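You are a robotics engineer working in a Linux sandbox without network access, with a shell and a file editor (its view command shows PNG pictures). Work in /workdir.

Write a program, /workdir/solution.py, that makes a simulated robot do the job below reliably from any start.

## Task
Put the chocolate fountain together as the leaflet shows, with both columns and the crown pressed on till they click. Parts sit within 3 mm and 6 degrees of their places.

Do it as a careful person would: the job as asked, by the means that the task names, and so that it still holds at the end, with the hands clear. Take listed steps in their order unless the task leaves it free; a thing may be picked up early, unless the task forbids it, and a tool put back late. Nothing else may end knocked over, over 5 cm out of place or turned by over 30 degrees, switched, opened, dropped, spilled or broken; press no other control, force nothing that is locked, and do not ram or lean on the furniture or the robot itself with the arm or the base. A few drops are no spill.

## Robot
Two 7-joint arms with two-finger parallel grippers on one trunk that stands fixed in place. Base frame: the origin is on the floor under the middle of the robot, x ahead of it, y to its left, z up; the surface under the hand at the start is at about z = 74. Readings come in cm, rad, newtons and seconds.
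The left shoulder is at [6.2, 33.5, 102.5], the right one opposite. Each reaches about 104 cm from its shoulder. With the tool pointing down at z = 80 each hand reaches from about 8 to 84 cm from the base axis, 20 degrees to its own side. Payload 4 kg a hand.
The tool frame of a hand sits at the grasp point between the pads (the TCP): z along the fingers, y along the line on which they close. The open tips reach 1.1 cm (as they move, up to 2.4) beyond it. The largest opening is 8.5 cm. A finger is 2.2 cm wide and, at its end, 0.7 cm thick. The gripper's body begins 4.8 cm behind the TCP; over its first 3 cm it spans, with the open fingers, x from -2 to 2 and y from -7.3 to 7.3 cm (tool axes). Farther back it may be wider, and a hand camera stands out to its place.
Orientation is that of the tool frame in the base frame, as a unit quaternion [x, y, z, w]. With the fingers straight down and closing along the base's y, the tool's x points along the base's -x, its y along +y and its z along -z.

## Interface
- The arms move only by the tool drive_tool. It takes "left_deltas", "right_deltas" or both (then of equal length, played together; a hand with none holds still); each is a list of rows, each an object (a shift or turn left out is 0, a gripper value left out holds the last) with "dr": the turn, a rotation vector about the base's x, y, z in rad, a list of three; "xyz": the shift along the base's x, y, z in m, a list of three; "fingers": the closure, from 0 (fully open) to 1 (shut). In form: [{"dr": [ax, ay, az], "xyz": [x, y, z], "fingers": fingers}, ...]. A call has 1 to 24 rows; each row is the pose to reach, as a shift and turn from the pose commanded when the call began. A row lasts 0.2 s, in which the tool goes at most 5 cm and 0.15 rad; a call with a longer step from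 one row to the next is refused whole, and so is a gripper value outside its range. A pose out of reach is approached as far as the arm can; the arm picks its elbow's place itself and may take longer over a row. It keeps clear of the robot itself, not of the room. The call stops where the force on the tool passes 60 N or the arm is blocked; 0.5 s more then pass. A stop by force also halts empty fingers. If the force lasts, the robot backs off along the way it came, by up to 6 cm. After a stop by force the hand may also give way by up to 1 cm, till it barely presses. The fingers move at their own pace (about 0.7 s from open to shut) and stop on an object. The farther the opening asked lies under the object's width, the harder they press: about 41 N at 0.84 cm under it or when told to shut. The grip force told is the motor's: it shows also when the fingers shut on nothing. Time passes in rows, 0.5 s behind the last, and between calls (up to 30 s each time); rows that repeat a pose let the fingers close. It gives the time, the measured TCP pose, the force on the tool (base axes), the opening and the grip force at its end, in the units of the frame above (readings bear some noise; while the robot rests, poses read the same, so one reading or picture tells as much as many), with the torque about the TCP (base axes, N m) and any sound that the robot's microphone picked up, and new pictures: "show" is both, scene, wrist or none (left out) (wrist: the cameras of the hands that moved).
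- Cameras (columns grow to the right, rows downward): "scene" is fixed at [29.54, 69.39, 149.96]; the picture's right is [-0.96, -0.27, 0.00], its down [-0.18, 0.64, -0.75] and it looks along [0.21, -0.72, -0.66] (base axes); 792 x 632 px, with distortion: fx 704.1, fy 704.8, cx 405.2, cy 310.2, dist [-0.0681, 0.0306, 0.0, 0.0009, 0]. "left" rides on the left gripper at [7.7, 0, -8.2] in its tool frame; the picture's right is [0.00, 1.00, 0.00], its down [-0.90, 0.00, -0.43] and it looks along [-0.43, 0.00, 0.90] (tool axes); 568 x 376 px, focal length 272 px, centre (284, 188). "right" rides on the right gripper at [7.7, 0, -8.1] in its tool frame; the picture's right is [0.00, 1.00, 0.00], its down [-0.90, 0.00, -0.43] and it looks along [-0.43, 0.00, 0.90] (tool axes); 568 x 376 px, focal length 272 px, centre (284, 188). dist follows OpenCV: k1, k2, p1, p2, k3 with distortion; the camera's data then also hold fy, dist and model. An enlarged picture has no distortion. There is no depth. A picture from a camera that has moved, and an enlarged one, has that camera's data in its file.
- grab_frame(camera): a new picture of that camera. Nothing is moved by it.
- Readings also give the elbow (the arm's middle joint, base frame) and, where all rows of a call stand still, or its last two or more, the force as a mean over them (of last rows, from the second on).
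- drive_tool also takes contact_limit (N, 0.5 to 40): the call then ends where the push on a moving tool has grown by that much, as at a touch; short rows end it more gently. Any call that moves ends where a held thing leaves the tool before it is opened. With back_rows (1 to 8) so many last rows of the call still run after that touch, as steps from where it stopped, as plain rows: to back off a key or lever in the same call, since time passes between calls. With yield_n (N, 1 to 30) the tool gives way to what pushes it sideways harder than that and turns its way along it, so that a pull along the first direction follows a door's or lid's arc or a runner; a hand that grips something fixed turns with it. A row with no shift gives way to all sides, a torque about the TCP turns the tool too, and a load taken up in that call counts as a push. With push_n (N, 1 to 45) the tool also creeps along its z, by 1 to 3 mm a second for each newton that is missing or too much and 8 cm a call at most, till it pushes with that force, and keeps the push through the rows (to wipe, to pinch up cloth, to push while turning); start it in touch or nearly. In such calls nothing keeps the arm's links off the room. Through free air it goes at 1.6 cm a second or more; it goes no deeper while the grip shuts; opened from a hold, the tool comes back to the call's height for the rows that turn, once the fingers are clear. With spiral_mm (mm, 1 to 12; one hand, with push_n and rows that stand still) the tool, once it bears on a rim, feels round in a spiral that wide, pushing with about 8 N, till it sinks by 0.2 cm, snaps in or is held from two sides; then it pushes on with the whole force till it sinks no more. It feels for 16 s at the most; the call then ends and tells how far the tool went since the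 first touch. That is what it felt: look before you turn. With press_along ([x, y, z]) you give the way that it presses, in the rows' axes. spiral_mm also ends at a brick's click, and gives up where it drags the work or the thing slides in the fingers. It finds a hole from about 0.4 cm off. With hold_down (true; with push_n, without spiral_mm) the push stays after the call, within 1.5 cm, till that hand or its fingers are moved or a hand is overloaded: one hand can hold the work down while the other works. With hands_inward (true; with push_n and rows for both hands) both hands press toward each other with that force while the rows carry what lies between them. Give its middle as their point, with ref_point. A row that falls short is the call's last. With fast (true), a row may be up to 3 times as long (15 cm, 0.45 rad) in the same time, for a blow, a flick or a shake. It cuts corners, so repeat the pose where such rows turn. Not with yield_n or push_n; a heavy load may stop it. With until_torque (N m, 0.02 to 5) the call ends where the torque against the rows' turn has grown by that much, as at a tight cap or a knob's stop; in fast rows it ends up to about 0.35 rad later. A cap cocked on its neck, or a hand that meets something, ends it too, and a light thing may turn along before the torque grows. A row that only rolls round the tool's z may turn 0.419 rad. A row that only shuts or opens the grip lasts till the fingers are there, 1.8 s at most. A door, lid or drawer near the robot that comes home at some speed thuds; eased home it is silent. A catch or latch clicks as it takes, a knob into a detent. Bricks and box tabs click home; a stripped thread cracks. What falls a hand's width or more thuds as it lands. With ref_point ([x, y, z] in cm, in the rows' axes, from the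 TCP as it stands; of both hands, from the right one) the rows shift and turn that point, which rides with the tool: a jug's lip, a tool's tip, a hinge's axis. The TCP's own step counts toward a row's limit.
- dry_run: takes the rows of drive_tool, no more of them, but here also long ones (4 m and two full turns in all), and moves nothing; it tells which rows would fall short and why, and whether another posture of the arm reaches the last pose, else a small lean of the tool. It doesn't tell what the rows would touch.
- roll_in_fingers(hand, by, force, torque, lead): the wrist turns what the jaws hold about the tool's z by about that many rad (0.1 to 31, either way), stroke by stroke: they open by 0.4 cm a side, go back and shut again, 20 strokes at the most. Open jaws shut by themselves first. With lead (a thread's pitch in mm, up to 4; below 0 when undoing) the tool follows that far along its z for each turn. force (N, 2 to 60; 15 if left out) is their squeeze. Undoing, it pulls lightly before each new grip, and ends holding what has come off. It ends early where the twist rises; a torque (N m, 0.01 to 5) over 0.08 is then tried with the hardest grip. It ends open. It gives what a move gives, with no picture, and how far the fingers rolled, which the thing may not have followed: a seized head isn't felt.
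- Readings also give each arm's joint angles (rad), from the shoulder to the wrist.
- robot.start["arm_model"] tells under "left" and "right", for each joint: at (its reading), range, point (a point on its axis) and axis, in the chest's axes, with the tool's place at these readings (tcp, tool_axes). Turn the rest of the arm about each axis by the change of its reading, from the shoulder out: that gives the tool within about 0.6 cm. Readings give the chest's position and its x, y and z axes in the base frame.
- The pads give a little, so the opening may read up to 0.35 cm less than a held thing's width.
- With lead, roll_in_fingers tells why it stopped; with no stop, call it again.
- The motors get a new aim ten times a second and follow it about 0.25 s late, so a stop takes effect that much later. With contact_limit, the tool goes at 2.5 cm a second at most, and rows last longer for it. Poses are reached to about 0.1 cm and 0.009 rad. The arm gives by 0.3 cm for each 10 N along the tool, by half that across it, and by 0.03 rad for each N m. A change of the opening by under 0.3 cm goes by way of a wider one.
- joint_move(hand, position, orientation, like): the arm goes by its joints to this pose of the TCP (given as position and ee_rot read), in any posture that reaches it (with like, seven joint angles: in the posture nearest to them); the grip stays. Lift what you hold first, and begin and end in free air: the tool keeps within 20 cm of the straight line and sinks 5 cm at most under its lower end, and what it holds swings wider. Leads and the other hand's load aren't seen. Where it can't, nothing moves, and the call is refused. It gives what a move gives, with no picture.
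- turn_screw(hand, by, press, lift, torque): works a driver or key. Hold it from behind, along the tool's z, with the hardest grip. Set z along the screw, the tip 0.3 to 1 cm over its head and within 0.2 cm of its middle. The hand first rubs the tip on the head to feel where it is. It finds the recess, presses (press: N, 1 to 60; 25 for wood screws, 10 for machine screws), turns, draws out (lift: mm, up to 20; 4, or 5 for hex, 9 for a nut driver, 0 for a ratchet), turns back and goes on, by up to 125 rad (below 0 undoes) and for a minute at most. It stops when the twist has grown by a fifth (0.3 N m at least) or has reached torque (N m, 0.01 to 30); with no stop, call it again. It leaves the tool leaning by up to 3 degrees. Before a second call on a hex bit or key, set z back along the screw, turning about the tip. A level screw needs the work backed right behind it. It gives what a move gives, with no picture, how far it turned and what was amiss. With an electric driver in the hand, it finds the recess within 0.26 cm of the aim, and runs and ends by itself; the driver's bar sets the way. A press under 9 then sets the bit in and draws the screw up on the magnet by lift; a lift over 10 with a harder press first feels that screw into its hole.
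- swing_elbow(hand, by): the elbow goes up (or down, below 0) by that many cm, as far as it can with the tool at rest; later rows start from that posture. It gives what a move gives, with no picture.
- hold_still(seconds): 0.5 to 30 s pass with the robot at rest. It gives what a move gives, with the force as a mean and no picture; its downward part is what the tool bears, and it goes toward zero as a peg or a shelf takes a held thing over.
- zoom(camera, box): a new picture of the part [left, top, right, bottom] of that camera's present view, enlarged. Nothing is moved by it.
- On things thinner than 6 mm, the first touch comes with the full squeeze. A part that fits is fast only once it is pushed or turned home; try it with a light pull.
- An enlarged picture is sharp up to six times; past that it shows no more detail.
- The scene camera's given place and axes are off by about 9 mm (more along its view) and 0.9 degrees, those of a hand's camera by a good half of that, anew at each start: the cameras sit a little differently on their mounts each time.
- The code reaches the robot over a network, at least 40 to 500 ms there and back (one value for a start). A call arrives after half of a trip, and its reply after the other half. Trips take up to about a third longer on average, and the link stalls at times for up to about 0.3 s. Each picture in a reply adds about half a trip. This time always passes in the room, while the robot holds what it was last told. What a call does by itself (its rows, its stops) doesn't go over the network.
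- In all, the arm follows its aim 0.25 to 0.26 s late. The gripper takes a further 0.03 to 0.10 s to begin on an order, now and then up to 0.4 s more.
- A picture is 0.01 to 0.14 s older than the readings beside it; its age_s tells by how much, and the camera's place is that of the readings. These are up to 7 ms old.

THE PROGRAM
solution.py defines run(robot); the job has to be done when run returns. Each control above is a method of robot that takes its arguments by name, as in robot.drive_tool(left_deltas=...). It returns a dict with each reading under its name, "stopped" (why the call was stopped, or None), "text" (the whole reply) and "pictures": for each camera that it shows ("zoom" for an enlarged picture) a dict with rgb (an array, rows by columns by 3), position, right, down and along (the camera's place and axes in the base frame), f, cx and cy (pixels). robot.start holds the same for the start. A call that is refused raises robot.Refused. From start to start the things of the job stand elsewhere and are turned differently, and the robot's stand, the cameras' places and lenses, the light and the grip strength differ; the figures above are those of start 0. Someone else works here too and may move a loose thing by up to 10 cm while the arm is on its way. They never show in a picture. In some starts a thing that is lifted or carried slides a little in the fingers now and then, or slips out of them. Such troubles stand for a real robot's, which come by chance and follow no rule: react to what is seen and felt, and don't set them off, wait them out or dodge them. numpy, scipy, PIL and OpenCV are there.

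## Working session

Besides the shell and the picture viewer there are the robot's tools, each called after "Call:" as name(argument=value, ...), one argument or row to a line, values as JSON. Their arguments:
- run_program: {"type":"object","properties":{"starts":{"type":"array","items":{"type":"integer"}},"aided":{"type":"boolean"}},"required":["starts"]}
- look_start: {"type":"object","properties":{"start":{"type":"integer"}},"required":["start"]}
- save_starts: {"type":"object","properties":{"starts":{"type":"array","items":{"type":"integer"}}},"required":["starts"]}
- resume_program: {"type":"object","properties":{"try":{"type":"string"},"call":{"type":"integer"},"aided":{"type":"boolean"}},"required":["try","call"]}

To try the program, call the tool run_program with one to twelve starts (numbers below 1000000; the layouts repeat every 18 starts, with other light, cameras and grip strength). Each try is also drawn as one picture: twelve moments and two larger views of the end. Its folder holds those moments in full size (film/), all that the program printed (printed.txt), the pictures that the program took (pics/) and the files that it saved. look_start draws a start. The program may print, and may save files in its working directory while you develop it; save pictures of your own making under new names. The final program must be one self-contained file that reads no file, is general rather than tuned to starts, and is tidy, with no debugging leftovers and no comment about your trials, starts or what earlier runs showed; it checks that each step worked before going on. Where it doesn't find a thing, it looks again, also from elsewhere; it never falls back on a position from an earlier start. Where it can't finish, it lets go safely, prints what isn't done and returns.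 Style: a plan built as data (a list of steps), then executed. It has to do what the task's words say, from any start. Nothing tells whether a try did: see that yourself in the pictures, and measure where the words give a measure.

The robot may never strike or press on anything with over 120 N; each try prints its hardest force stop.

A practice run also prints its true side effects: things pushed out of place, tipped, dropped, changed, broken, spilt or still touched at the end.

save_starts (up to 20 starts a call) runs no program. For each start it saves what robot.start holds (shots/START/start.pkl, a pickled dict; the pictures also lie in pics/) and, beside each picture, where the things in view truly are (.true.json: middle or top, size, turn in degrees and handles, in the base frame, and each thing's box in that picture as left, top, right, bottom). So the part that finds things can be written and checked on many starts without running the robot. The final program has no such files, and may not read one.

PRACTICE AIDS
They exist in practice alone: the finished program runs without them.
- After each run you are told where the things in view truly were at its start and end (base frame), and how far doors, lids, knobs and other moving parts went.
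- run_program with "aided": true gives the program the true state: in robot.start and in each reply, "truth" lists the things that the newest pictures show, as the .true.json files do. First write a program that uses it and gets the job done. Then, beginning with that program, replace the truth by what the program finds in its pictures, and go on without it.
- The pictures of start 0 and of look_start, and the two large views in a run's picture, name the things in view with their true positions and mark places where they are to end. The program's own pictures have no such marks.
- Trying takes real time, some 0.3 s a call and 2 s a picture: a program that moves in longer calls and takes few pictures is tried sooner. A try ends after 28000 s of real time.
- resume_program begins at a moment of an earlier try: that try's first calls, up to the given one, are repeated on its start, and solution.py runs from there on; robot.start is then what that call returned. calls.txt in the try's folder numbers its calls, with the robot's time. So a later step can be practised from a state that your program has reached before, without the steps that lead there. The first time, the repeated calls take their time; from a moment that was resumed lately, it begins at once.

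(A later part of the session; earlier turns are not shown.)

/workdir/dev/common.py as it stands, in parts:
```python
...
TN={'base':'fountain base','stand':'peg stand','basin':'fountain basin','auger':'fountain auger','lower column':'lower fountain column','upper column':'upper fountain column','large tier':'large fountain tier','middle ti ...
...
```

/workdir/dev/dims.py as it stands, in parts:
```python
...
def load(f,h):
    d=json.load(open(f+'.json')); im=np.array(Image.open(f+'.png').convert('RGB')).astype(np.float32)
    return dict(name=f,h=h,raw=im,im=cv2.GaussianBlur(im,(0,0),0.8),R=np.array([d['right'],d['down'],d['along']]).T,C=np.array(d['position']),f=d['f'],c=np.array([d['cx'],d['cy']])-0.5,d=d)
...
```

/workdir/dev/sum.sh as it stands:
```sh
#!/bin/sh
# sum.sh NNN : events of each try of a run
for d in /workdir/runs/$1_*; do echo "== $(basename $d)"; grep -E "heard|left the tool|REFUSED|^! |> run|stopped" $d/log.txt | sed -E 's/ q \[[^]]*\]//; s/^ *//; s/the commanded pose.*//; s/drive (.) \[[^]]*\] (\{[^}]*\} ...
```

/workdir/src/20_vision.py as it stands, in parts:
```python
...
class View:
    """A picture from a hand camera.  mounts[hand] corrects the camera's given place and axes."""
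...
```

Call:
run_program(
  starts=[7,4,6,8],
  aided=true,
)

```text
start 7: the program ran to its end; ended at 402 s after 277 calls; force stops 0; side effects: cf auger on the floor; picture: runs/022_start7/film.png
truly, at the start (base frame, cm): fountain base middle [47.7, -1.9, 79.1], turned -87.0 degrees; fountain basin middle [52.1, 22.3, 76.0], turned -93.0 degrees; fountain auger middle [31.3, 13.1, 82.7], turned -91.0 degrees; large fountain tier middle [51.9, -22.7, 75.6], turned 87.0 degrees; middle fountain tier middle [35.0, -29.6, 76.0], turned -135.0 degrees; small fountain tier middle [27.6, 2.2, 75.2], turned -138.0 degrees; lower fountain column middle [38.4, 42.4, 78.7], turned 45.0 degrees; upper fountain column middle [34.8, 25.8, 77.9], turned 5.0 degrees; fountain crown middle [66.2, -32.7, 75.3], turned -14.0 degrees; peg stand middle [31.3, 13.1, 75.4], turned -91.0 degrees; fountain leaflet middle [73.1, 2.5, 87.3], turned -90.0 degrees
truly, at the end (base frame, cm): fountain base middle [47.7, -1.9, 79.1], turned -87.0 degrees; fountain basin middle [47.9, -2.0, 83.0], turned -150.0 degrees; fountain auger middle [26.7, 34.6, 1.1], turned -127.0 degrees; large fountain tier middle [51.9, -22.7, 75.6], turned 87.0 degrees; middle fountain tier middle [35.0, -29.6, 76.0], turned -135.0 degrees; small fountain tier middle [27.6, 2.2, 75.2], turned -138.0 degrees; lower fountain column middle [38.4, 42.4, 78.7], turned 45.0 degrees; upper fountain column middle [34.8, 25.8, 77.9], turned 5.0 degrees; fountain crown middle [66.2, -32.7, 75.3], turned -14.0 degrees; pointed fir biscuit middle [53.7, 54.5, 79.5], turned -90.0 degrees; short fir biscuit middle [48.7, 54.5, 78.7], turned -90.0 degrees; toadstool biscuit middle [43.7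, 54.5, 77.9], turned -90.0 degrees; short biscuit rack middle [46.2, 54.5, 75.0], turned -90.0 degrees; wafer roll middle [38.7, 54.5, 76.3], turned -90.0 degrees; toadstool lock pin middle [44.8, -77.1, 77.0], turned -90.0 degrees; gingerbread roof panel middle [53.7, 69.8, 75.1], turned -90.0 degrees
basin: it slipped out of the fingers
basin: things have been moved
basin: it slipped out of the fingers
auger: it doesn't slide down to its seat
auger: the auger isn't on its peg
auger: the auger isn't on its peg
auger: the auger isn't on its peg
auger: the auger isn't on its peg
auger: the auger isn't on its peg
Not done: the auger isn't on its peg. Not put on: auger, lower column, large tier, upper column, middle tier, small tier, crown.

start 4: the program ran to its end; ended at 663 s after 398 calls; force stops 0; side effects: none; picture: runs/022_start4/film.png
truly, at the start (base frame, cm): fountain base middle [63.0, -1.0, 79.1], turned 167.0 degrees; fountain basin middle [62.2, 18.5, 76.0], turned -90.0 degrees; fountain auger middle [41.7, 12.7, 82.7], turned -95.0 degrees; large fountain tier middle [56.8, -20.6, 75.6], turned -175.0 degrees; middle fountain tier middle [51.1, -37.1, 76.0], turned 139.0 degrees; small fountain tier middle [43.7, -7.5, 75.2], turned -102.0 degrees; lower fountain column middle [44.4, 21.5, 78.7], turned 49.0 degrees; upper fountain column middle [47.9, 34.9, 77.9], turned 111.0 degrees; fountain crown middle [67.5, -32.8, 75.3], turned -161.0 degrees; peg stand middle [41.7, 12.7, 75.4], turned -95.0 degrees
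truly, at the end (base frame, cm): fountain base middle [63.0, -1.0, 79.1], turned 167.0 degrees; fountain basin middle [62.9, -1.2, 83.0], turned -19.0 degrees; fountain auger middle [63.0, -1.3, 90.2], turned -103.0 degrees; large fountain tier middle [63.0, -1.3, 86.8], turned -137.0 degrees; middle fountain tier middle [63.0, -1.2, 92.0], turned 98.0 degrees; small fountain tier middle [62.9, -1.3, 94.4], turned -125.0 degrees; lower fountain column middle [62.9, -1.2, 86.2], turned -8.0 degrees; upper fountain column middle [62.9, -1.2, 93.3], turned 143.0 degrees; fountain crown middle [62.9, -1.2, 97.3], turned -111.0 degrees; toadstool biscuit middle [53.7, 54.5, 77.9], turned -90.0 degrees; short fir biscuit middle [58.7, 54.5, 78.7], turned -90.0 degrees; pointed fir biscuit middle [63.7, 54.5, 79.5], turned -90.0 degrees; wafer roll middle [48.7, 54.5, 76.3], turned -90.0 degrees; toadstool lock pin middle [54.8, -77.1, 77.0], turned -90.0 degrees; short biscuit rack middle [56.2, 54.5, 75.0], turned -90.0 degrees; gingerbread roof panel middle [47.7, 69.8, 75.1], turned -90.0 degrees
basin: the hand met something on its way
basin: things have been moved
The fountain is together.

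start 6: the program ran to its end; ended at 629 s after 377 calls; force stops 0; side effects: none; picture: runs/022_start6/film.png
truly, at the start (base frame, cm): fountain base middle [62.9, 12.2, 79.1], turned -82.0 degrees; fountain basin middle [66.6, 35.6, 76.0], turned -86.0 degrees; fountain auger middle [48.8, 30.5, 82.7], turned -97.0 degrees; large fountain tier middle [67.8, -6.8, 75.6], turned -108.0 degrees; middle fountain tier middle [61.4, -23.1, 76.0], turned 3.0 degrees; small fountain tier middle [48.9, -4.9, 75.2], turned 3.0 degrees; lower fountain column middle [47.8, 22.1, 78.7], turned 122.0 degrees; upper fountain column middle [46.5, 45.2, 77.9], turned 37.0 degrees; fountain crown middle [74.7, -26.7, 75.3], turned 54.0 degrees; peg stand middle [48.8, 30.5, 75.4], turned -97.0 degrees
truly, at the end (base frame, cm): fountain base middle [62.9, 12.2, 79.1], turned -82.0 degrees; fountain basin middle [63.2, 12.3, 83.0], turned -43.0 degrees; fountain auger middle [63.1, 12.2, 90.2], turned -74.0 degrees; large fountain tier middle [63.3, 12.2, 86.8], turned -100.0 degrees; middle fountain tier middle [63.1, 12.3, 92.0], turned 68.0 degrees; small fountain tier middle [63.1, 12.2, 94.4], turned -8.0 degrees; lower fountain column middle [63.2, 12.3, 86.2], turned 80.0 degrees; upper fountain column middle [63.2, 12.3, 93.3], turned 73.0 degrees; fountain crown middle [63.2, 12.3, 97.3], turned 107.0 degrees; toadstool lock pin middle [59.8, -62.1, 77.0], turned -90.0 degrees; short fir biscuit middle [63.7, 69.5, 78.7], turned -90.0 degrees; pin block middle [59.8, -62.1, 75.7], turned -90.0 degrees; pointed fir biscuit middle [68.7, 69.5, 79.5], turned -90.0 degrees; short biscuit rack middle [61.2, 69.5, 75.0], turned -90.0 degrees
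The fountain is together.

start 8: the program ran to its end; ended at 959 s after 565 calls; force stops 0; side effects: none; picture: runs/022_start8/film.png
truly, at the start (base frame, cm): fountain base middle [58.2, -7.2, 79.1], turned -176.0 degrees; fountain basin middle [60.7, 18.4, 76.0], turned 86.0 degrees; fountain auger middle [42.6, 5.9, 82.7], turned -95.0 degrees; large fountain tier middle [59.9, -31.6, 75.6], turned 136.0 degrees; middle fountain tier middle [42.0, -31.9, 76.0], turned -136.0 degrees; small fountain tier middle [41.1, -7.0, 75.2], turned -24.0 degrees; lower fountain column middle [41.7, 16.0, 78.7], turned 28.0 degrees; upper fountain column middle [46.1, 28.2, 77.9], turned 78.0 degrees; fountain crown middle [54.4, -45.9, 75.3], turned 27.0 degrees; peg stand middle [42.6, 5.9, 75.4], turned -95.0 degrees
truly, at the end (base frame, cm): fountain base middle [58.2, -7.2, 79.1], turned -176.0 degrees; fountain basin middle [58.2, -7.5, 83.0], turned 148.0 degrees; fountain auger middle [58.3, -7.4, 90.2], turned -84.0 degrees; large fountain tier middle [58.2, -7.5, 86.8], turned -179.0 degrees; middle fountain tier middle [42.0, -31.9, 76.0], turned -136.0 degrees; small fountain tier middle [41.1, -7.0, 75.2], turned -24.0 degrees; lower fountain column middle [58.2, -7.5, 86.2], turned 11.0 degrees; upper fountain column middle [48.0, 21.4, 76.0], turned 9.0 degrees; fountain crown middle [54.4, -45.9, 75.3], turned 27.0 degrees; toadstool biscuit middle [53.7, 49.5, 77.9], turned -90.0 degrees; short fir biscuit middle [58.7, 49.5, 78.7], turned -90.0 degrees; pointed fir biscuit middle [63.7, 49.5, 79.5], turned -90.0 degrees; wafer roll middle [48.7, 49.5, 76.3], turned -90.0 degrees; short biscuit rack middle [56.2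, 49.5, 75.0], turned -90.0 degrees; toadstool lock pin middle [54.8, -82.1, 77.0], turned -90.0 degrees
basin: things have been moved
upper column: it slipped out of the fingers
upper column: the upper column isn't to be seen upright on the table
upper column: the upper column isn't to be seen upright on the table
upper column: the upper column isn't to be seen upright on the table
upper column: the upper column isn't to be seen upright on the table
upper column: the upper column isn't to be seen upright on the table
Not done: the upper column isn't to be seen upright on the table. Not put on: upper column, middle tier, small tier, crown.
```

```bash
cd /workdir && dev/sum.sh 022
```

```text
== 022_start4
bas 
   #40 l [61.59 18.18 80.09] F [ 0.  -0.5  0. ] w 5.310 g 0 | r6 TOUCH

   ! run Trouble('the hand met something on its way')
bas 
   ! run Trouble('things have been moved')
bas aug low (snap#147) lar upp 
   #222 l [62.25 -1.06 96.81] F [-0.7  1.7  3.7] w 3.420 g 11 | heard: snap, pop
(snap#238) mid 
   #268 r [62.28 -1.45 94.87] F [ 0.  -0.6 -1. ] w 4.230 g 41 | heard: pop
(snap#284) sma cro 
   #349 r [62.35 -1.49 99.49] F [ 0.5 -0.1  0.2] w 5.520 g 41 | heard: pop
(snap#352) (snap#395) 
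== 022_start6
bas aug low (snap#130) lar upp 
   #196 l [62.39 12.28 96.87] F [-1.   0.2  2.7] w 3.430 g 8 | heard: snap, pop
(snap#215) mid 
   #246 r [62.42 11.97 95.03] F [-0.1 -0.6 -0.4] w 4.230 g 39 | heard: pop
(snap#264) sma cro 
   #326 r [62.68 11.87 99.69] F [-0.4  0.6 -0.2] w 5.400 g 38 | heard: pop
(snap#330) (snap#373) 
== 022_start7
bas 
   REFUSED drive_tool Trouble('it slipped out of the fingers')

   ! run Trouble('it slipped out of the fingers')
bas 
   ! run Trouble('things have been moved')
bas 
   REFUSED drive_tool Trouble('it slipped out of the fingers')

   ! run Trouble('it slipped out of the fingers')
bas aug 
   #141 l [47.71 -1.65 99.19] F [-0.3 -0.6  0.3] w 0.860 g 39 | r7 TOUCH

   #150 l [47.73 -1.64 99.18] F [ 0.3 -0.5 -0.6] w 0.860 g 39 | r7 TOUCH

   #158 l [48.02 -1.79 99.18] F [0.2 0.1 0.6] w 0.860 g 39 | r7 TOUCH

   #171 l [47.84 -1.66 99.21] F [-1.  -0.2  1. ] w 0.860 g 38 | r7 TOUCH

   #184 l [47.79 -1.64 99.18] F [-0.4 -0.4  0.8] w 0.860 g 39 | r7 TOUCH

   #192 l [47.58 -1.7  99.18] F [-0.1 -0.5  0.3] w 0.860 g 38 | r7 TOUCH

   #204 l [47.57 -1.86 99.2 ] F [ 1.4 -1.2  0.8] w 0.860 g 39 | r7 TOUCH

   #216 l [47.79 -1.84 99.19] F [ 0.9 -0.4  0.8] w 0.860 g 39 | r7 TOUCH

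   ! run Trouble("it doesn't slide down to its seat")

   #227 l [30.93 12.86 92.21] F [-1.4 -0.3  1.6] w 0.860 g 39 | r5 TOUCH

   #228 l [30.94 12.86 92.21] F [0.  0.9 0.7] w 3.560 g 0 | heard: thud
aug 
   ! run Trouble("the auger isn't on its peg")
aug 
   ! run Trouble("the auger isn't on its peg")
aug 
   ! run Trouble("the auger isn't on its peg")
aug 
   ! run Trouble("the auger isn't on its peg")
aug 
   ! run Trouble("the auger isn't on its peg")

== 022_start8
bas 
   ! run Trouble('things have been moved')
bas aug low (snap#155) lar upp 
   REFUSED drive_tool Trouble('it slipped out of the fingers')

   ! run Trouble('it slipped out of the fingers')
upp 
   ! run Trouble("the upper column isn't to be seen upright on the table")
upp 
   ! run Trouble("the upper column isn't to be seen upright on the table")
upp 
   ! run Trouble("the upper column isn't to be seen upright on the table")
upp 
   ! run Trouble("the upper column isn't to be seen upright on the table")
upp 
   ! run Trouble("the upper column isn't to be seen upright on the table")
```

```bash
cd /workdir && f() { sed -E 's/ q \[[^]]*\]//; s/^ *//; s/the commanded pose.*//' | cut -c1-175; }; echo "== 7"; grep -E "spindle <|auger <|in hand|post <|between" runs/022_start7/log.txt | f | head -30; grep -B3 "REFUSED" runs/022_start7/log.txt | f; echo "== 8"; grep -B7 "REFUSED" runs/022_start8/log.txt | f; grep -E "in hand" runs/022_start8/log.txt | f
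```

```text
== 7
spindle <[47.85 -2.   73.96]y-1.6t0.0 278/461=0.59>
between <[52.11 22.3  73.96]y0.0t0.0 361/420=0.84> [ 0.01 -0.02 -0.01]
in hand <[52.11 22.25 76.51]y-0.0t0.1 316/386=0.80> moved [-0.03  0.07  0.01] [0.01 0.11 0.01]
spindle <[47.83 -1.96 73.96]y5.5t0.0 285/464=0.60>
spindle <[47.84 -2.   73.97]y4.7t0.0 288/465=0.61>
between <[51.34 17.25 73.97]y0.0t0.0 348/417=0.82> [-0.    0.02  0.  ]
spindle <[47.86 -2.   73.97]y5.2t0.0 280/462=0.60>
between <[51.28 17.18 73.95]y0.0t0.0 351/420=0.82> [ 0.02 -0.01 -0.02]
in hand <[51.29 17.1  76.44]y-0.0t0.1 317/386=0.80> moved [0.01 0.06 0.01] [-0.02  0.11 -0.01]
in hand <[47.78 -2.02 85.1 ]y-39.5t0.7 328/384=0.84> moved [-0.09  0.01 -0.  ] [0.78 0.05 0.32]
post <[47.87 -1.97 73.97]y5.2t0.0 52/96=0.50>
spindle <[47.86 -1.95 73.97]y5.7t0.0 245/410=0.59>
auger <[31.31 12.96 75.36]y-105.1t0.1 947/1117=0.84>
between <[31.32 13.   75.36]y-105.1t0.1 260/440=0.58> [ 0.    0.04 -0.  ]
in hand <[31.33 12.97 77.88]y-105.1t0.3 1005/1191=0.84> moved [0.06 0.08 0.02] [ 0.34 -0.06  0.06]
in hand <[46.1   0.02 87.35]y-174.0t0.2 1037/1193=0.86> moved [-0.03  0.    0.01] [-0.06  0.1  -0.03]
post <[47.89 -1.99 73.97]y5.7t0.0 209/317=0.64>
in hand <[47.85 -2.13 85.72]y-174.0t0.3 1041/1192=0.87> moved [-0.02 -0.01  0.08] [-0.05  0.09 -0.03]
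post <[47.91 -2.   73.97]y5.7t0.0 11/14=0.50>
in hand <[47.87 -1.98 83.68]y-173.9t0.2 1014/1173=0.86> moved [ 0.01  0.   -0.07] [-0.12 -0.61 -0.07]
in hand <[47.75 -1.92 85.35]y-173.9t0.2 987/1185=0.83> moved [-0.06 -0.01  0.13] [0.07 0.35 0.  ]
post <[47.84 -1.97 73.97]y5.7t0.0 18/33=0.44>
in hand <[47.87 -1.96 83.57]y-173.8t0.3 1008/1185=0.84> moved [ 0.05  0.01 -0.04] [-0.11 -0.45 -0.08]
in hand <[47.8  -1.96 85.59]y-173.8t0.5 1019/1211=0.84> moved [ 0.02 -0.01  0.05] [-0.09 -0.06 -0.04]
post <[47.93 -1.98 73.97]y5.7t0.0 17/37=0.38>
in hand <[47.97 -2.08 83.3 ]y-173.8t0.7 736/1152=0.63> moved [-0.23 -0.    0.18] [-0.37  0.05 -0.11]
in hand <[47.84 -1.91 85.77]y-173.6t1.4 938/1168=0.80> moved [ 0.17 -0.01 -0.14] [ 0.07 -0.75 -0.02]
in hand <[47.84 -1.87 85.83]y-173.7t0.2 1017/1207=0.84> moved [0.05 0.01 0.02] [ 0.03 -0.35 -0.06]
post <[47.86 -1.97 73.97]y5.7t0.0 22/40=0.46>
in hand <[47.88 -1.95 83.59]y-173.6t0.9 1001/1176=0.85> moved [ 0.01 -0.   -0.08] [-0.33 -0.49 -0.14]
in hand <[52.11 22.25 76.51]y-0.0t0.1 316/386=0.80> moved [-0.03  0.07  0.01] [0.01 0.11 0.01]
> carry
#49 drive l [ 0.    0.   15.96]  -> [51.58 22.02 95.65]y28.6t156.9 F [ 0.8 -1.4 -1.5] w 2.680 g 39
REFUSED drive_tool Trouble('it slipped out of the fingers')
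--
between <[51.34 17.25 73.97]y0.0t0.0 348/417=0.82> [-0.    0.02  0.  ]
> pick_up
#75 drive l []  -> [50.84 17.04 77.23]y22.9t157.6 F [-0.7  0.3 -0.1] w 2.670 g 39
REFUSED drive_tool Trouble('it slipped out of the fingers')
== 8
> pick_up
#196 drive l []  -> [45.73 27.66 81.56]y57.1t146.2 F [ 0.   0.4 -0.2] w 3.440 g 33
#197 drive l [0.  0.  2.5]  -> [45.76 27.54 84.25]y56.9t146.2 F [-0.2  0.9 -0.8] w 3.440 g 33
#198 grab v67
#199 zoom v68
in hand <[46.1  28.14 76.76]y-0.2t0.7 199/237=0.81> moved [ 0.06 -0.03 -0.01] [ 0.29 -0.6   0.2 ]
> carry
REFUSED drive_tool Trouble('it slipped out of the fingers')
in hand <[56.15 11.03 76.49]y-0.2t0.1 383/405=0.93> moved [-0.02  0.02  0.01] [ 0.01 -0.02  0.01]
in hand <[58.09 -7.31 85.21]y62.0t0.1 382/407=0.92> moved [-0.01  0.04 -0.02] [-0.05 -0.06 -0.03]
in hand <[42.64  6.   77.85]y-94.8t0.2 974/1179=0.82> moved [-0.04 -0.09  0.07] [-0.17  0.06 -0.03]
in hand <[56.05 -8.63 87.62]y-85.9t0.1 917/1178=0.77> moved [-0.01  0.01  0.01] [-0.07  0.05 -0.02]
in hand <[58.38 -7.33 85.94]y-86.0t0.3 934/1170=0.79> moved [-0.04  0.02  0.03] [0.11 0.09 0.06]
in hand <[41.51 16.15 76.53]y-0.1t0.2 211/257=0.80> moved [-0.01 -0.   -0.02] [-0.16 -0.27 -0.11]
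in hand <[ 54.59  -7.24 100.09]y-23.7t0.4 213/245=0.84> moved [0.07 0.   0.02] [-0.2   0.06 -0.14]
in hand <[58.07 -7.41 98.46]y-23.6t0.5 211/242=0.84> moved [ 0.03  0.   -0.07] [ 0.01 -0.08  0.01]
in hand <[ 59.93 -31.64  76.47]y-0.0t0.1 273/331=0.81> moved [0.04 0.04 0.02] [-0.05 -0.04 -0.03]
in hand <[ 50.32  -7.36 100.  ]y44.2t0.3 268/329=0.80> moved [-0.01 -0.04 -0.05] [ 0.05 -0.07  0.03]
in hand <[58.28 -7.51 96.76]y44.1t0.2 246/330=0.73> moved [-0.03 -0.01  0.01] [-0.04 -0.06 -0.03]
in hand <[46.1  28.14 76.76]y-0.2t0.7 199/237=0.81> moved [ 0.06 -0.03 -0.01] [ 0.29 -0.6   0.2 ]
```

```bash
cd /workdir && f() { sed -E 's/ q \[[^]]*\]//; s/^ *//; s/the commanded pose.*//' | cut -c1-150; }; for s in 4 7 8; do echo "== $s"; grep -E "discover|confirm basin" runs/022_start$s/log.txt | f | head -8; done; grep -B2 "#40 " runs/022_start4/log.txt | f
```

```text
== 4
confirm basin <[62.21 18.56 74.  ]y0.0t0.0 461/486=0.93>
confirm basin <[62.22 18.61 74.02]y0.0t0.0 355/375=0.93>
confirm basin <[61.7  17.95 73.98]y0.0t0.0 11/388=0.03>
discover basin <[56.1  12.71 73.99]y0.0t0.0 235/261=0.87>
confirm basin <[56.14 12.65 74.  ]y0.0t0.0 382/391=0.96>
confirm basin <[56.16 12.63 74.01]y0.0t0.0 362/377=0.94>
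== 7
confirm basin <[52.08 22.45 74.  ]y0.0t0.0 488/492=0.98>
confirm basin <[52.1  22.32 73.99]y0.0t0.0 429/444=0.95>
confirm basin <[50.    9.63 73.97]y0.0t0.0 23/309=0.07>
discover basin <[51.24 17.23 73.98]y0.0t0.0 300/316=0.93>
confirm basin <[51.32 17.24 73.99]y0.0t0.0 422/432=0.96>
confirm basin <[51.35 17.22 73.97]y0.0t0.0 428/446=0.94>
confirm basin <[51.27 17.18 73.99]y0.0t0.0 419/427=0.96>
confirm basin <[51.26 17.2  73.99]y0.0t0.0 426/448=0.93>
== 8
confirm basin <[60.71 18.37 74.05]y0.0t0.0 479/486=0.97>
confirm basin <[60.76 18.05 74.02]y0.0t0.0 45/372=0.12>
discover basin <[59.1  15.88 74.04]y0.0t0.0 291/305=0.93>
confirm basin <[58.47 15.51 74.02]y0.0t0.0 15/377=0.04>
discover basin <[56.12 11.16 74.04]y0.0t0.0 319/332=0.94>
confirm basin <[56.13 11.13 74.04]y0.0t0.0 378/378=0.98>
confirm basin <[56.13 11.13 74.02]y0.0t0.0 361/371=0.95>
discover lower column <[45.9  27.5  74.02]y0.0t0.0 78/137=0.54>
confirm basin <[62.22 18.61 74.02]y0.0t0.0 355/375=0.93>
< inspect v16
#40 drive l [-0.2   0.15 -6.52] {contact_limit:6} -> [61.59 18.18 80.09]y28.6t145.3 F [ 0.  -0.5  0. ] w 5.310 g 0 | stopped in row 6 (left hand): TOU
```

```bash
cd /workdir && f() { sed -E 's/ q \[[^]]*\]//; s/^ *//; s/the commanded pose.*//' | cut -c1-150; }; grep -A14 "#134 " runs/022_start7/log.txt | f; grep -A6 "#222 " runs/022_start7/log.txt | f
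cat >> dev/common.py <<'EOF'

def runview(run,n,mounts=None):
    f=f'/workdir/runs/{run}/v{n}'
    meta,hand,tool,opening,m,truth=pickle.load(open(f+'.pkl','rb')); meta['rgb']=np.array(Image.open(f+'.png').convert('RGB'))
    v=View(meta,hand,tool,opening,m if mounts is None else mounts); v.rgb=meta['rgb']; v.n=n
    v.truth={k:t for k,nm in TN.items() for t in (truth or []) if t['name']==nm}
    return v
def note(*a): pass
EOF
python3 - <<'EOF'
exec(open('/workdir/dev/common.py').read())
import re
L=open('/workdir/runs/022_start7/log.txt').read()
ns=[(int(a),int(b)) for a,b in re.findall(r'#(\d+) zoom v(\d+)',L) if 110<int(a)<230]
for c,n in ns[:7]+ns[-1:]:
    v=runview('022_start7',n); print(c,n,{k:(t['centre'],t['yaw'],t['tilt']) for k,t in v.truth.items() if k in('auger','base','stand')})
print(ns)
EOF
```

```text
#134 zoom v50
in hand <[47.85 -2.13 85.72]y-174.0t0.3 1041/1192=0.87> moved [-0.02 -0.01  0.08] [-0.05  0.09 -0.03]
post <[47.91 -2.   73.97]y5.7t0.0 11/14=0.50>
< line_up False
#135 drive l [0.03 0.11 0.  ]  -> [ 47.7   -1.64 101.35]y-48.1t165.6 F [-0.5  1.2 -0.1] w 0.860 g 40
#136 drive l [-0.04  0.05 -1.2 ] {contact_limit:4} -> [ 47.63  -1.48 100.1 ]y-48.3t165.6 F [ 0.4 -0.5  1.7] w 0.860 g 39
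#137 drive l [ 0.02 -0.09  0.04]  -> [ 47.61  -1.65 100.09]y-48.3t165.7 F [ 0.2  0.2 -1. ] w 0.860 g 39
#138 drive l [0.04 0.05 0.05]  -> [ 47.72  -1.55 100.19]y-48.3t165.6 F [ 0.3  0.4 -0.6] w 0.860 g 39
#139 drive l [-0.05 -0.03 -0.03]  -> [ 47.71  -1.56 100.19]y-48.3t165.6 F [ 0.3 -0.2  0.2] w 0.860 g 39
#140 drive l [-0.04 -0.02 -0.03]  -> [ 47.63  -1.65 100.08]y-48.3t165.6 F [-0.3  0.3 -0.7] w 0.860 g 39
#141 drive l [-0.   -0.   -1.63] {contact_limit:5} -> [47.71 -1.65 99.19]y-48.3t165.4 F [-0.3 -0.6  0.3] w 0.860 g 39 | stopped in row 7 (left hand): 
#142 grab v51
#143 zoom v52
in hand <[47.87 -1.98 83.68]y-173.9t0.2 1014/1173=0.86> moved [ 0.01  0.   -0.07] [-0.12 -0.61 -0.07]
above seat 0.809 True
#222 drive l [ -0.05   0.08 -10.13] {contact_limit:4} -> [30.97 13.   93.02]y20.0t163.5 F [0.6 0.6 0.3] w 0.860 g 39
#223 drive l [ 0.02 -0.07  0.05]  -> [31.   12.83 93.13]y20.1t163.6 F [ 0.  -0.4 -0.6] w 0.860 g 39
#224 drive l [-0.01  0.07 -0.04]  -> [30.97 13.01 93.08]y20.1t163.7 F [-0.8 -0.3  0. ] w 0.860 g 38
#225 drive l [ 0.02 -0.08 -0.  ]  -> [31.08 12.9  93.11]y20.1t163.6 F [0.  0.7 0.4] w 0.860 g 39
#226 drive l [-0.07  0.01 -0.03]  -> [30.89 12.91 93.08]y20.0t163.5 F [-0.4 -0.3 -0.6] w 0.860 g 38
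#227 drive l [-0.  -0.  -2.2] {contact_limit:4} -> [30.93 12.86 92.21]y20.1t163.7 F [-1.4 -0.3  1.6] w 0.860 g 39 | stopped in row 5 (left hand): TOUC
#228 drive l []  -> [30.94 12.86 92.21]y20.1t163.7 F [0.  0.9 0.7] w 3.560 g 0 | heard: thud
111 39 {'base': ([47.7, -1.9, 79.1], -87.0, 0), 'stand': ([31.3, 13.1, 75.4], -91.0, 0), 'auger': ([31.3, 13.1, 82.7], -91.0, 0)}
115 41 {'base': ([47.7, -1.9, 79.1], -87.0, 0), 'stand': ([31.3, 13.1, 75.4], -91.0, 0), 'auger': ([31.3, 13.1, 82.7], -91.0, 0)}
125 45 {'base': ([47.7, -1.9, 79.1], -87.0, 0), 'stand': ([31.3, 13.1, 75.4], -91.0, 0), 'auger': ([31.3, 13.0, 85.2], -90.0, 0)}
129 47 {'base': ([47.7, -1.9, 79.1], -87.0, 0), 'stand': ([31.3, 13.1, 75.4], -91.0, 0), 'auger': ([46.1, 0.1, 94.7], -159.0, 0)}
130 48 {'base': ([47.7, -1.9, 79.1], -87.0, 0), 'stand': ([31.3, 13.1, 75.4], -91.0, 0), 'auger': ([46.1, 0.1, 94.7], -159.0, 0)}
134 50 {'base': ([47.7, -1.9, 79.1], -87.0, 0), 'stand': ([31.3, 13.1, 75.4], -91.0, 0), 'auger': ([47.9, -2.0, 93.2], -159.0, 0)}
143 52 {'base': ([47.7, -1.9, 79.1], -87.0, 0), 'stand': ([31.3, 13.1, 75.4], -91.0, 0), 'auger': ([47.9, -1.9, 91.1], -158.0, 0)}
218 84 {'base': ([47.7, -1.9, 79.1], -87.0, 0), 'stand': ([31.3, 13.1, 75.4], -91.0, 0), 'auger': ([48.0, -2.1, 91.1], -156.0, 1)}
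[(111, 39), (115, 41), (125, 45), (129, 47), (130, 48), (134, 50), (143, 52), (146, 54), (152, 56), (155, 58), (160, 60), (163, 62), (166, 64), (173, 66), (176, 68), (186, 70), (189, 72), (194, 74), (197, 76), (206, 78), (209, 80), (212, 82), (218, 84)]
```

```bash
cd /workdir && ls && wc -l src/* dev/* && cat build.sh && cat src/00_head.py src/10_shapes.py
```

```text
build.sh
dev
lib0.py
lib1.py
mont.py
pics
runs
shots
solution.py
src
start0
v
  101 src/00_head.py
  138 src/10_shapes.py
  108 src/20_vision.py
  177 src/25_fit.py
  184 src/30_arms.py
   69 src/40_plan.py
  246 src/50_bench.py
  307 src/60_job.py
   32 dev/common.py
   79 dev/dims.py
   58 dev/hook.py
    1 dev/mount0.npy
    3 dev/sum.sh
    8 dev/t1.py
   13 dev/t2.py
   46 dev/t3.py
   23 dev/t4.py
   26 dev/x1.py
   15 dev/xc.py
 1634 total
#!/bin/sh
# build.sh dev|final
cd /workdir
cat src/*.py > solution.py
[ "$1" = dev ] && cat dev/hook.py $2 >> solution.py
python3 -c "import solution"
"""Puts the chocolate fountain together in the order of its leaflet.

The parts are found by matching their known outlines to the edges in the hand cameras' pictures.
A hand grips a part leaning, so that its camera looks down along the part's axis and the auger can
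pass the gripper's body.  Lengths are in cm, angles in rad; poses are 4 x 4 matrices in the base
frame.  A part's own frame has its origin in the middle of its foot and z along its axis.
"""
from contextlib import suppress
from dataclasses import dataclass

import cv2
import numpy as np
from scipy.optimize import least_squares
from scipy.spatial.transform import Rotation

HANDS = ("left", "right")
UP = np.array([0.0, 0.0, 1.0])
FULL_OPENING = 8.5


# ---------------------------------------------------------------- geometry

def pose_of(shift=(0.0, 0.0, 0.0), turn=(0.0, 0.0, 0.0)):
    pose = np.eye(4)
    pose[:3, :3] = cv2.Rodrigues(np.array(turn, float))[0]
    pose[:3, 3] = shift
    return pose


def nudged(pose, shift=(0.0, 0.0, 0.0), turn=(0.0, 0.0, 0.0), about=None):
    """The pose turned about a point (its own origin if none is given), then shifted."""
    about = pose[:3, 3] if about is None else about
    return pose_of(about + np.asarray(shift), turn) @ pose_of(-about) @ pose


def inverse(pose):
    return np.linalg.inv(pose)


def transform(pose, points):
    return np.asarray(points) @ pose[:3, :3].T + pose[:3, 3]


def on_axis(pose, height):
    return pose[:3, 3] + height * pose[:3, 2]


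def turn_between(start, end):
    return Rotation.from_matrix(end[:3, :3] @ start[:3, :3].T).as_rotvec()


def turn_onto(direction, target):
    """The shortest turn that lays one unit vector on another."""
    normal = np.cross(direction, target)
    return unit(normal) * np.arctan2(norm(normal), direction @ target)


def tilt_of(pose):
    return float(np.arccos(np.clip(pose[2, 2], -1, 1)))


def yaw_of(pose):
    return float(np.arctan2(pose[1, 0], pose[0, 0]))


def wrapped(angle, period=2 * np.pi):
    return (angle + period / 2) % period - period / 2


def norm(vectors):
    return np.linalg.norm(vectors, axis=-1)


def unit(vectors):
    return vectors / (norm(vectors)[..., None] + 1e-12)


def ring(radius, height, angles):
    return np.stack(np.broadcast_arrays(radius * np.cos(angles), radius * np.sin(angles), height), -1)


def tip_reach(opening):
    """How far the fingertips reach beyond the TCP; they swing on links."""
    return float(np.sqrt(5.715 ** 2 - (opening / 2 - 0.5) ** 2) - 3.25)


def finger_boxes(opening):
    """Boxes (low corner, high corner) round the finger on the tool's +y side, in tool axes."""
    face, tip = opening / 2, tip_reach(opening)
    return [((-1.1, face, tip - 3.8), (1.1, face + 0.7, tip)),
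            ((-0.8, face + 0.7, tip - 4.0), (0.8, face + 1.5, tip - 0.8)),
            ((-1.9, face + 0.4, tip - 5.2), (1.9, face + 3.3, tip - 3.4)),
            ((-1.9, 0.75 * face + 0.5, tip - 7.2), (1.9, 0.7 * face + 4.3, tip - 5.0)),
            ((-1.9, 0.35 * face + 0.5, -8.5), (1.9, 0.3 * face + 6.1, tip - 6.5))]


def box_corners(low, high):
    return np.array([[x, y, z] for x in (low[0], high[0]) for y in (low[1], high[1])
                     for z in (low[2], high[2])])


# ---------------------------------------------------------------- shapes

class Shape:
    """A turned part.  Its profile runs anticlockwise as (radius, height, whether the edge is sharp)."""

    CELL = 0.02

    def __init__(self, profile):
        self.profile = np.array([corner[:2] for corner in profile], float)
        self.sharp = [bool(corner[2]) for corner in profile]
        self.radius, self.height = self.profile.max(0)
        section = np.zeros((int(self.height / self.CELL) + 8, int(self.radius / self.CELL) + 4), np.uint8)
        cv2.fillPoly(section, [np.rint(self.profile / self.CELL + [0, 3]).astype(np.int32)], 1)
        self.section = cv2.erode(section, np.ones((3, 3), np.uint8)).astype(bool)

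    def contains(self, points):
        rows, columns = self.section.shape
        row = np.clip(points[..., 2] / self.CELL + 3.5, 0, rows - 1).astype(int)
        column = np.minimum(np.hypot(points[..., 0], points[..., 1]) / self.CELL + 0.5, columns - 1)
        return self.section[row, column.astype(int)]

    def hides(self, points, eye):
        """Which of the points the part hides from the eye (all in the part's frame)."""
        rays = unit(eye - points)
        size = np.hypot(self.radius, self.height / 2)
        to_middle = [0, 0, self.height / 2] - points
        closest = (to_middle * rays).sum(1)
        near = (norm(to_middle - closest[:, None] * rays) < size) & (closest > -size)
        steps = np.maximum(closest[near] - size, 0.1)[:, None] + np.arange(0, 2 * size, 0.15)
        hidden = np.zeros(len(points), bool)
        hidden[near] = self.contains(points[near, None] + steps[..., None] * rays[near, None]).any(1)
        return hidden

    def curves(self, eye, spacing):
        """Yields points and tangents of the sharp rims and of the silhouette."""
        distance, bearing = np.hypot(eye[0], eye[1]), np.arctan2(eye[1], eye[0])
        sides = np.roll(self.profile, -1, 0) - self.profile
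        normals = unit(sides[:, ::-1] * [1, -1])
        for index, (radius, height) in enumerate(self.profile):
            if radius > 0:
                count = int(np.clip(2 * np.pi * radius / spacing, 12, 140))
                angles = np.arange(count) * 2 * np.pi / count
                if not self.sharp[index]:
                    sight = np.c_[distance * np.cos(angles - bearing) - radius, np.full(count, eye[2] - height)]
                    angles = angles[(sight @ normals[index]) * (sight @ normals[index - 1]) < 0]
                yield ring(radius, height, angles), ring(1.0, 0.0, angles + np.pi / 2)
            outward, upward = normals[index]
            grazing = outward * radius - upward * (eye[2] - height)
            count = int(norm(sides[index]) * distance / norm(eye - [0, 0, height]) / spacing + 0.5)
            if abs(grazing) < outward * distance and count:
                line = self.profile[index] + (np.arange(count)[:, None] + 0.5) / count * sides[index]
                for side in (-1, 1):
                    angles = np.full(count, bearing + side * np.arccos(grazing / (outward * distance)))
                    yield ring(*line.T, angles), ring(*unit(sides[index]), angles)

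    def edges(self, eye, spacing):
        points, tangents = map(np.concatenate, zip(*self.curves(eye, spacing)))
        seen = ~self.hides(points, eye)
        return points[seen], tangents[seen]


class Auger(Shape):
    """A shaft with a helical flight that tapers at both ends; the square socket lies along x and y."""

    FLIGHT_RADIUS, END_RADIUS, PITCH, THICKNESS, START, TURNS, TAPER = 1.15, 0.52, 1.69, 0.15, 2.45, 6.0, 0.48

    def __init__(self, profile):
        super().__init__(profile)
        self.radius = self.FLIGHT_RADIUS

    def flight_radius(self, turns):
        return np.interp(turns, (0, self.TAPER, self.TURNS - self.TAPER, self.TURNS),
                         (self.END_RADIUS, self.FLIGHT_RADIUS, self.FLIGHT_RADIUS, self.END_RADIUS), 0, 0)

    def contains(self, points):
        x, y, z = np.moveaxis(points, -1, 0)
        off = wrapped(z - self.START - self.PITCH * np.arctan2(y, x) / (2 * np.pi), self.PITCH)
        within = np.hypot(x, y) < self.flight_radius((z - off - self.START) / self.PITCH) - 0.03
        return (within & (np.abs(off) < self.THICKNESS / 2)) | super().contains(points)

    def curves(self, eye, spacing):
        yield from super().curves(eye, spacing)
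        turns = np.arange(0, self.TURNS, spacing / (2 * np.pi * self.FLIGHT_RADIUS))
        for face in (-self.THICKNESS / 2, self.THICKNESS / 2):
            rim = ring(self.flight_radius(turns), self.START + face + self.PITCH * turns, 2 * np.pi * turns)
            yield rim, unit(np.gradient(rim, axis=0))


class Spindle(Shape):
    """The base's round shaft with the square, pointed drive on top; the square lies along x and y."""

    LEVELS = ((0.3, 8.9), (0.3, 9.9), (0.11, 10.3))

    def __init__(self, profile):
        super().__init__(profile)
        self.height = self.LEVELS[-1][1]

    def contains(self, points):
        halves, heights = zip(*self.LEVELS)
        half = np.interp(points[..., 2], heights, halves, left=0, right=0)
        return (np.abs(points[..., :2]).max(-1) < half - 0.02) | super().contains(points)

    def curves(self, eye, spacing):
        yield from super().curves(eye, spacing)
        diagonals = np.pi / 4 + np.arange(5) * np.pi / 2
        corners = np.array([ring(half * np.sqrt(2), height, diagonals) for half, height in self.LEVELS])
        for starts, ends in ((corners[:, :-1], corners[:, 1:]), (corners[:-1, :4], corners[1:, :4])):
            for start, end in zip(starts.reshape(-1, 3), ends.reshape(-1, 3)):
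                count = int(1.5 * norm(np.cross(end - start, unit(eye - start))) / spacing + 0.5)
                shares = (np.arange(count)[:, None] + 1) / (count + 1)
                yield start + shares * (end - start), np.tile(unit(end - start), (count, 1))


SHAPES = {
    "base": Shape([(0, 0, 0), (6.6, 0, 0), (7.15, 0.6, 0), (6.6, 6.6, 0), (6.5, 6.82, 0), (6.2, 7.0, 0),
                   (0.57, 7.0, 0), (0.57, 8.82, 0), (0.5, 8.9, 1), (0.35, 8.9, 0), (0.35, 9.9, 0),
                   (0.12, 10.3, 0), (0, 10.3, 0)]),
    "spindle": Spindle([(0, 7.0, 0), (0.57, 7.0, 1), (0.57, 8.82, 0), (0.49, 8.9, 1), (0, 8.9, 0)]),
    "stand": Shape([(0, 0, 0), (3.4, 0, 0), (3.47, 0.1, 0), (3.45, 1.3, 1), (3.35, 1.4, 0), (0, 1.4, 0)]),
    "basin": Shape([(0.65, 0, 0), (5.5, 0, 0), (7.21, 0.55, 0), (8.87, 4.0, 1), (8.35, 4.0, 1), (7.11, 0.97, 1),
                    (5.4, 0.4, 0), (1.35, 0.4, 1), (1.35, 1.65, 0), (1.2, 1.8, 1), (0.65, 1.8, 1)]),
    "auger": Auger([(0, 0, 0), (0.8, 0, 0), (0.8, 1.8, 1), (0.43, 2.3, 0), (0.43, 14.45, 0), (0.3, 14.6, 0),
                    (0, 14.6, 0)]),
    "lower column": Shape([(1.4, 0, 0), (1.75, 0, 0), (1.75, 4.9, 0), (2.15, 4.9, 0), (2.15, 5.2, 1),
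                           (1.75, 5.2, 1), (1.75, 9.0, 0), (1.63, 9.5, 1), (1.4, 9.5, 1)]),
    "upper column": Shape([(1.8, 0, 0), (2.15, 0, 0), (2.15, 1.85, 1), (1.75, 1.85, 1), (1.75, 7.35, 0),
                           (1.63, 7.85, 1), (1.4, 7.85, 1), (1.4, 1.5, 0), (1.8, 1.5, 0)]),
    "large tier": Shape([(5.9, 0, 0), (6.2, 0, 1), (4.73, 1.25, 0), (2.15, 1.8, 1), (2.15, 3.2, 1), (1.8, 3.2, 1),
                         (1.8, 1.4, 0), (4.6, 0.9, 0)]),
    "middle tier": Shape([(4.6, 0, 0), (4.9, 0, 1), (3.96, 1.1, 1), (2.15, 1.6, 1), (2.15, 4.0, 1), (1.8, 4.0, 1),
                          (1.8, 1.2, 0), (3.85, 0.8, 0)]),
    "small tier": Shape([(3.45, 0, 0), (3.7, 0, 1), (3.24, 0.9, 1), (2.15, 1.3, 1), (2.15, 2.5, 1), (1.8, 2.5, 1),
                         (1.8, 0.9, 0), (3.1, 0.6, 0)]),
    "crown": Shape([(1.8, 0, 0), (2.15, 0, 0), (2.15, 1.7, 0), (2.8, 2.6, 1), (2.5, 2.6, 1), (1.4, 1.5, 1),
                    (1.4, 1.2, 0), (1.8, 1.2, 0)]),
}
```

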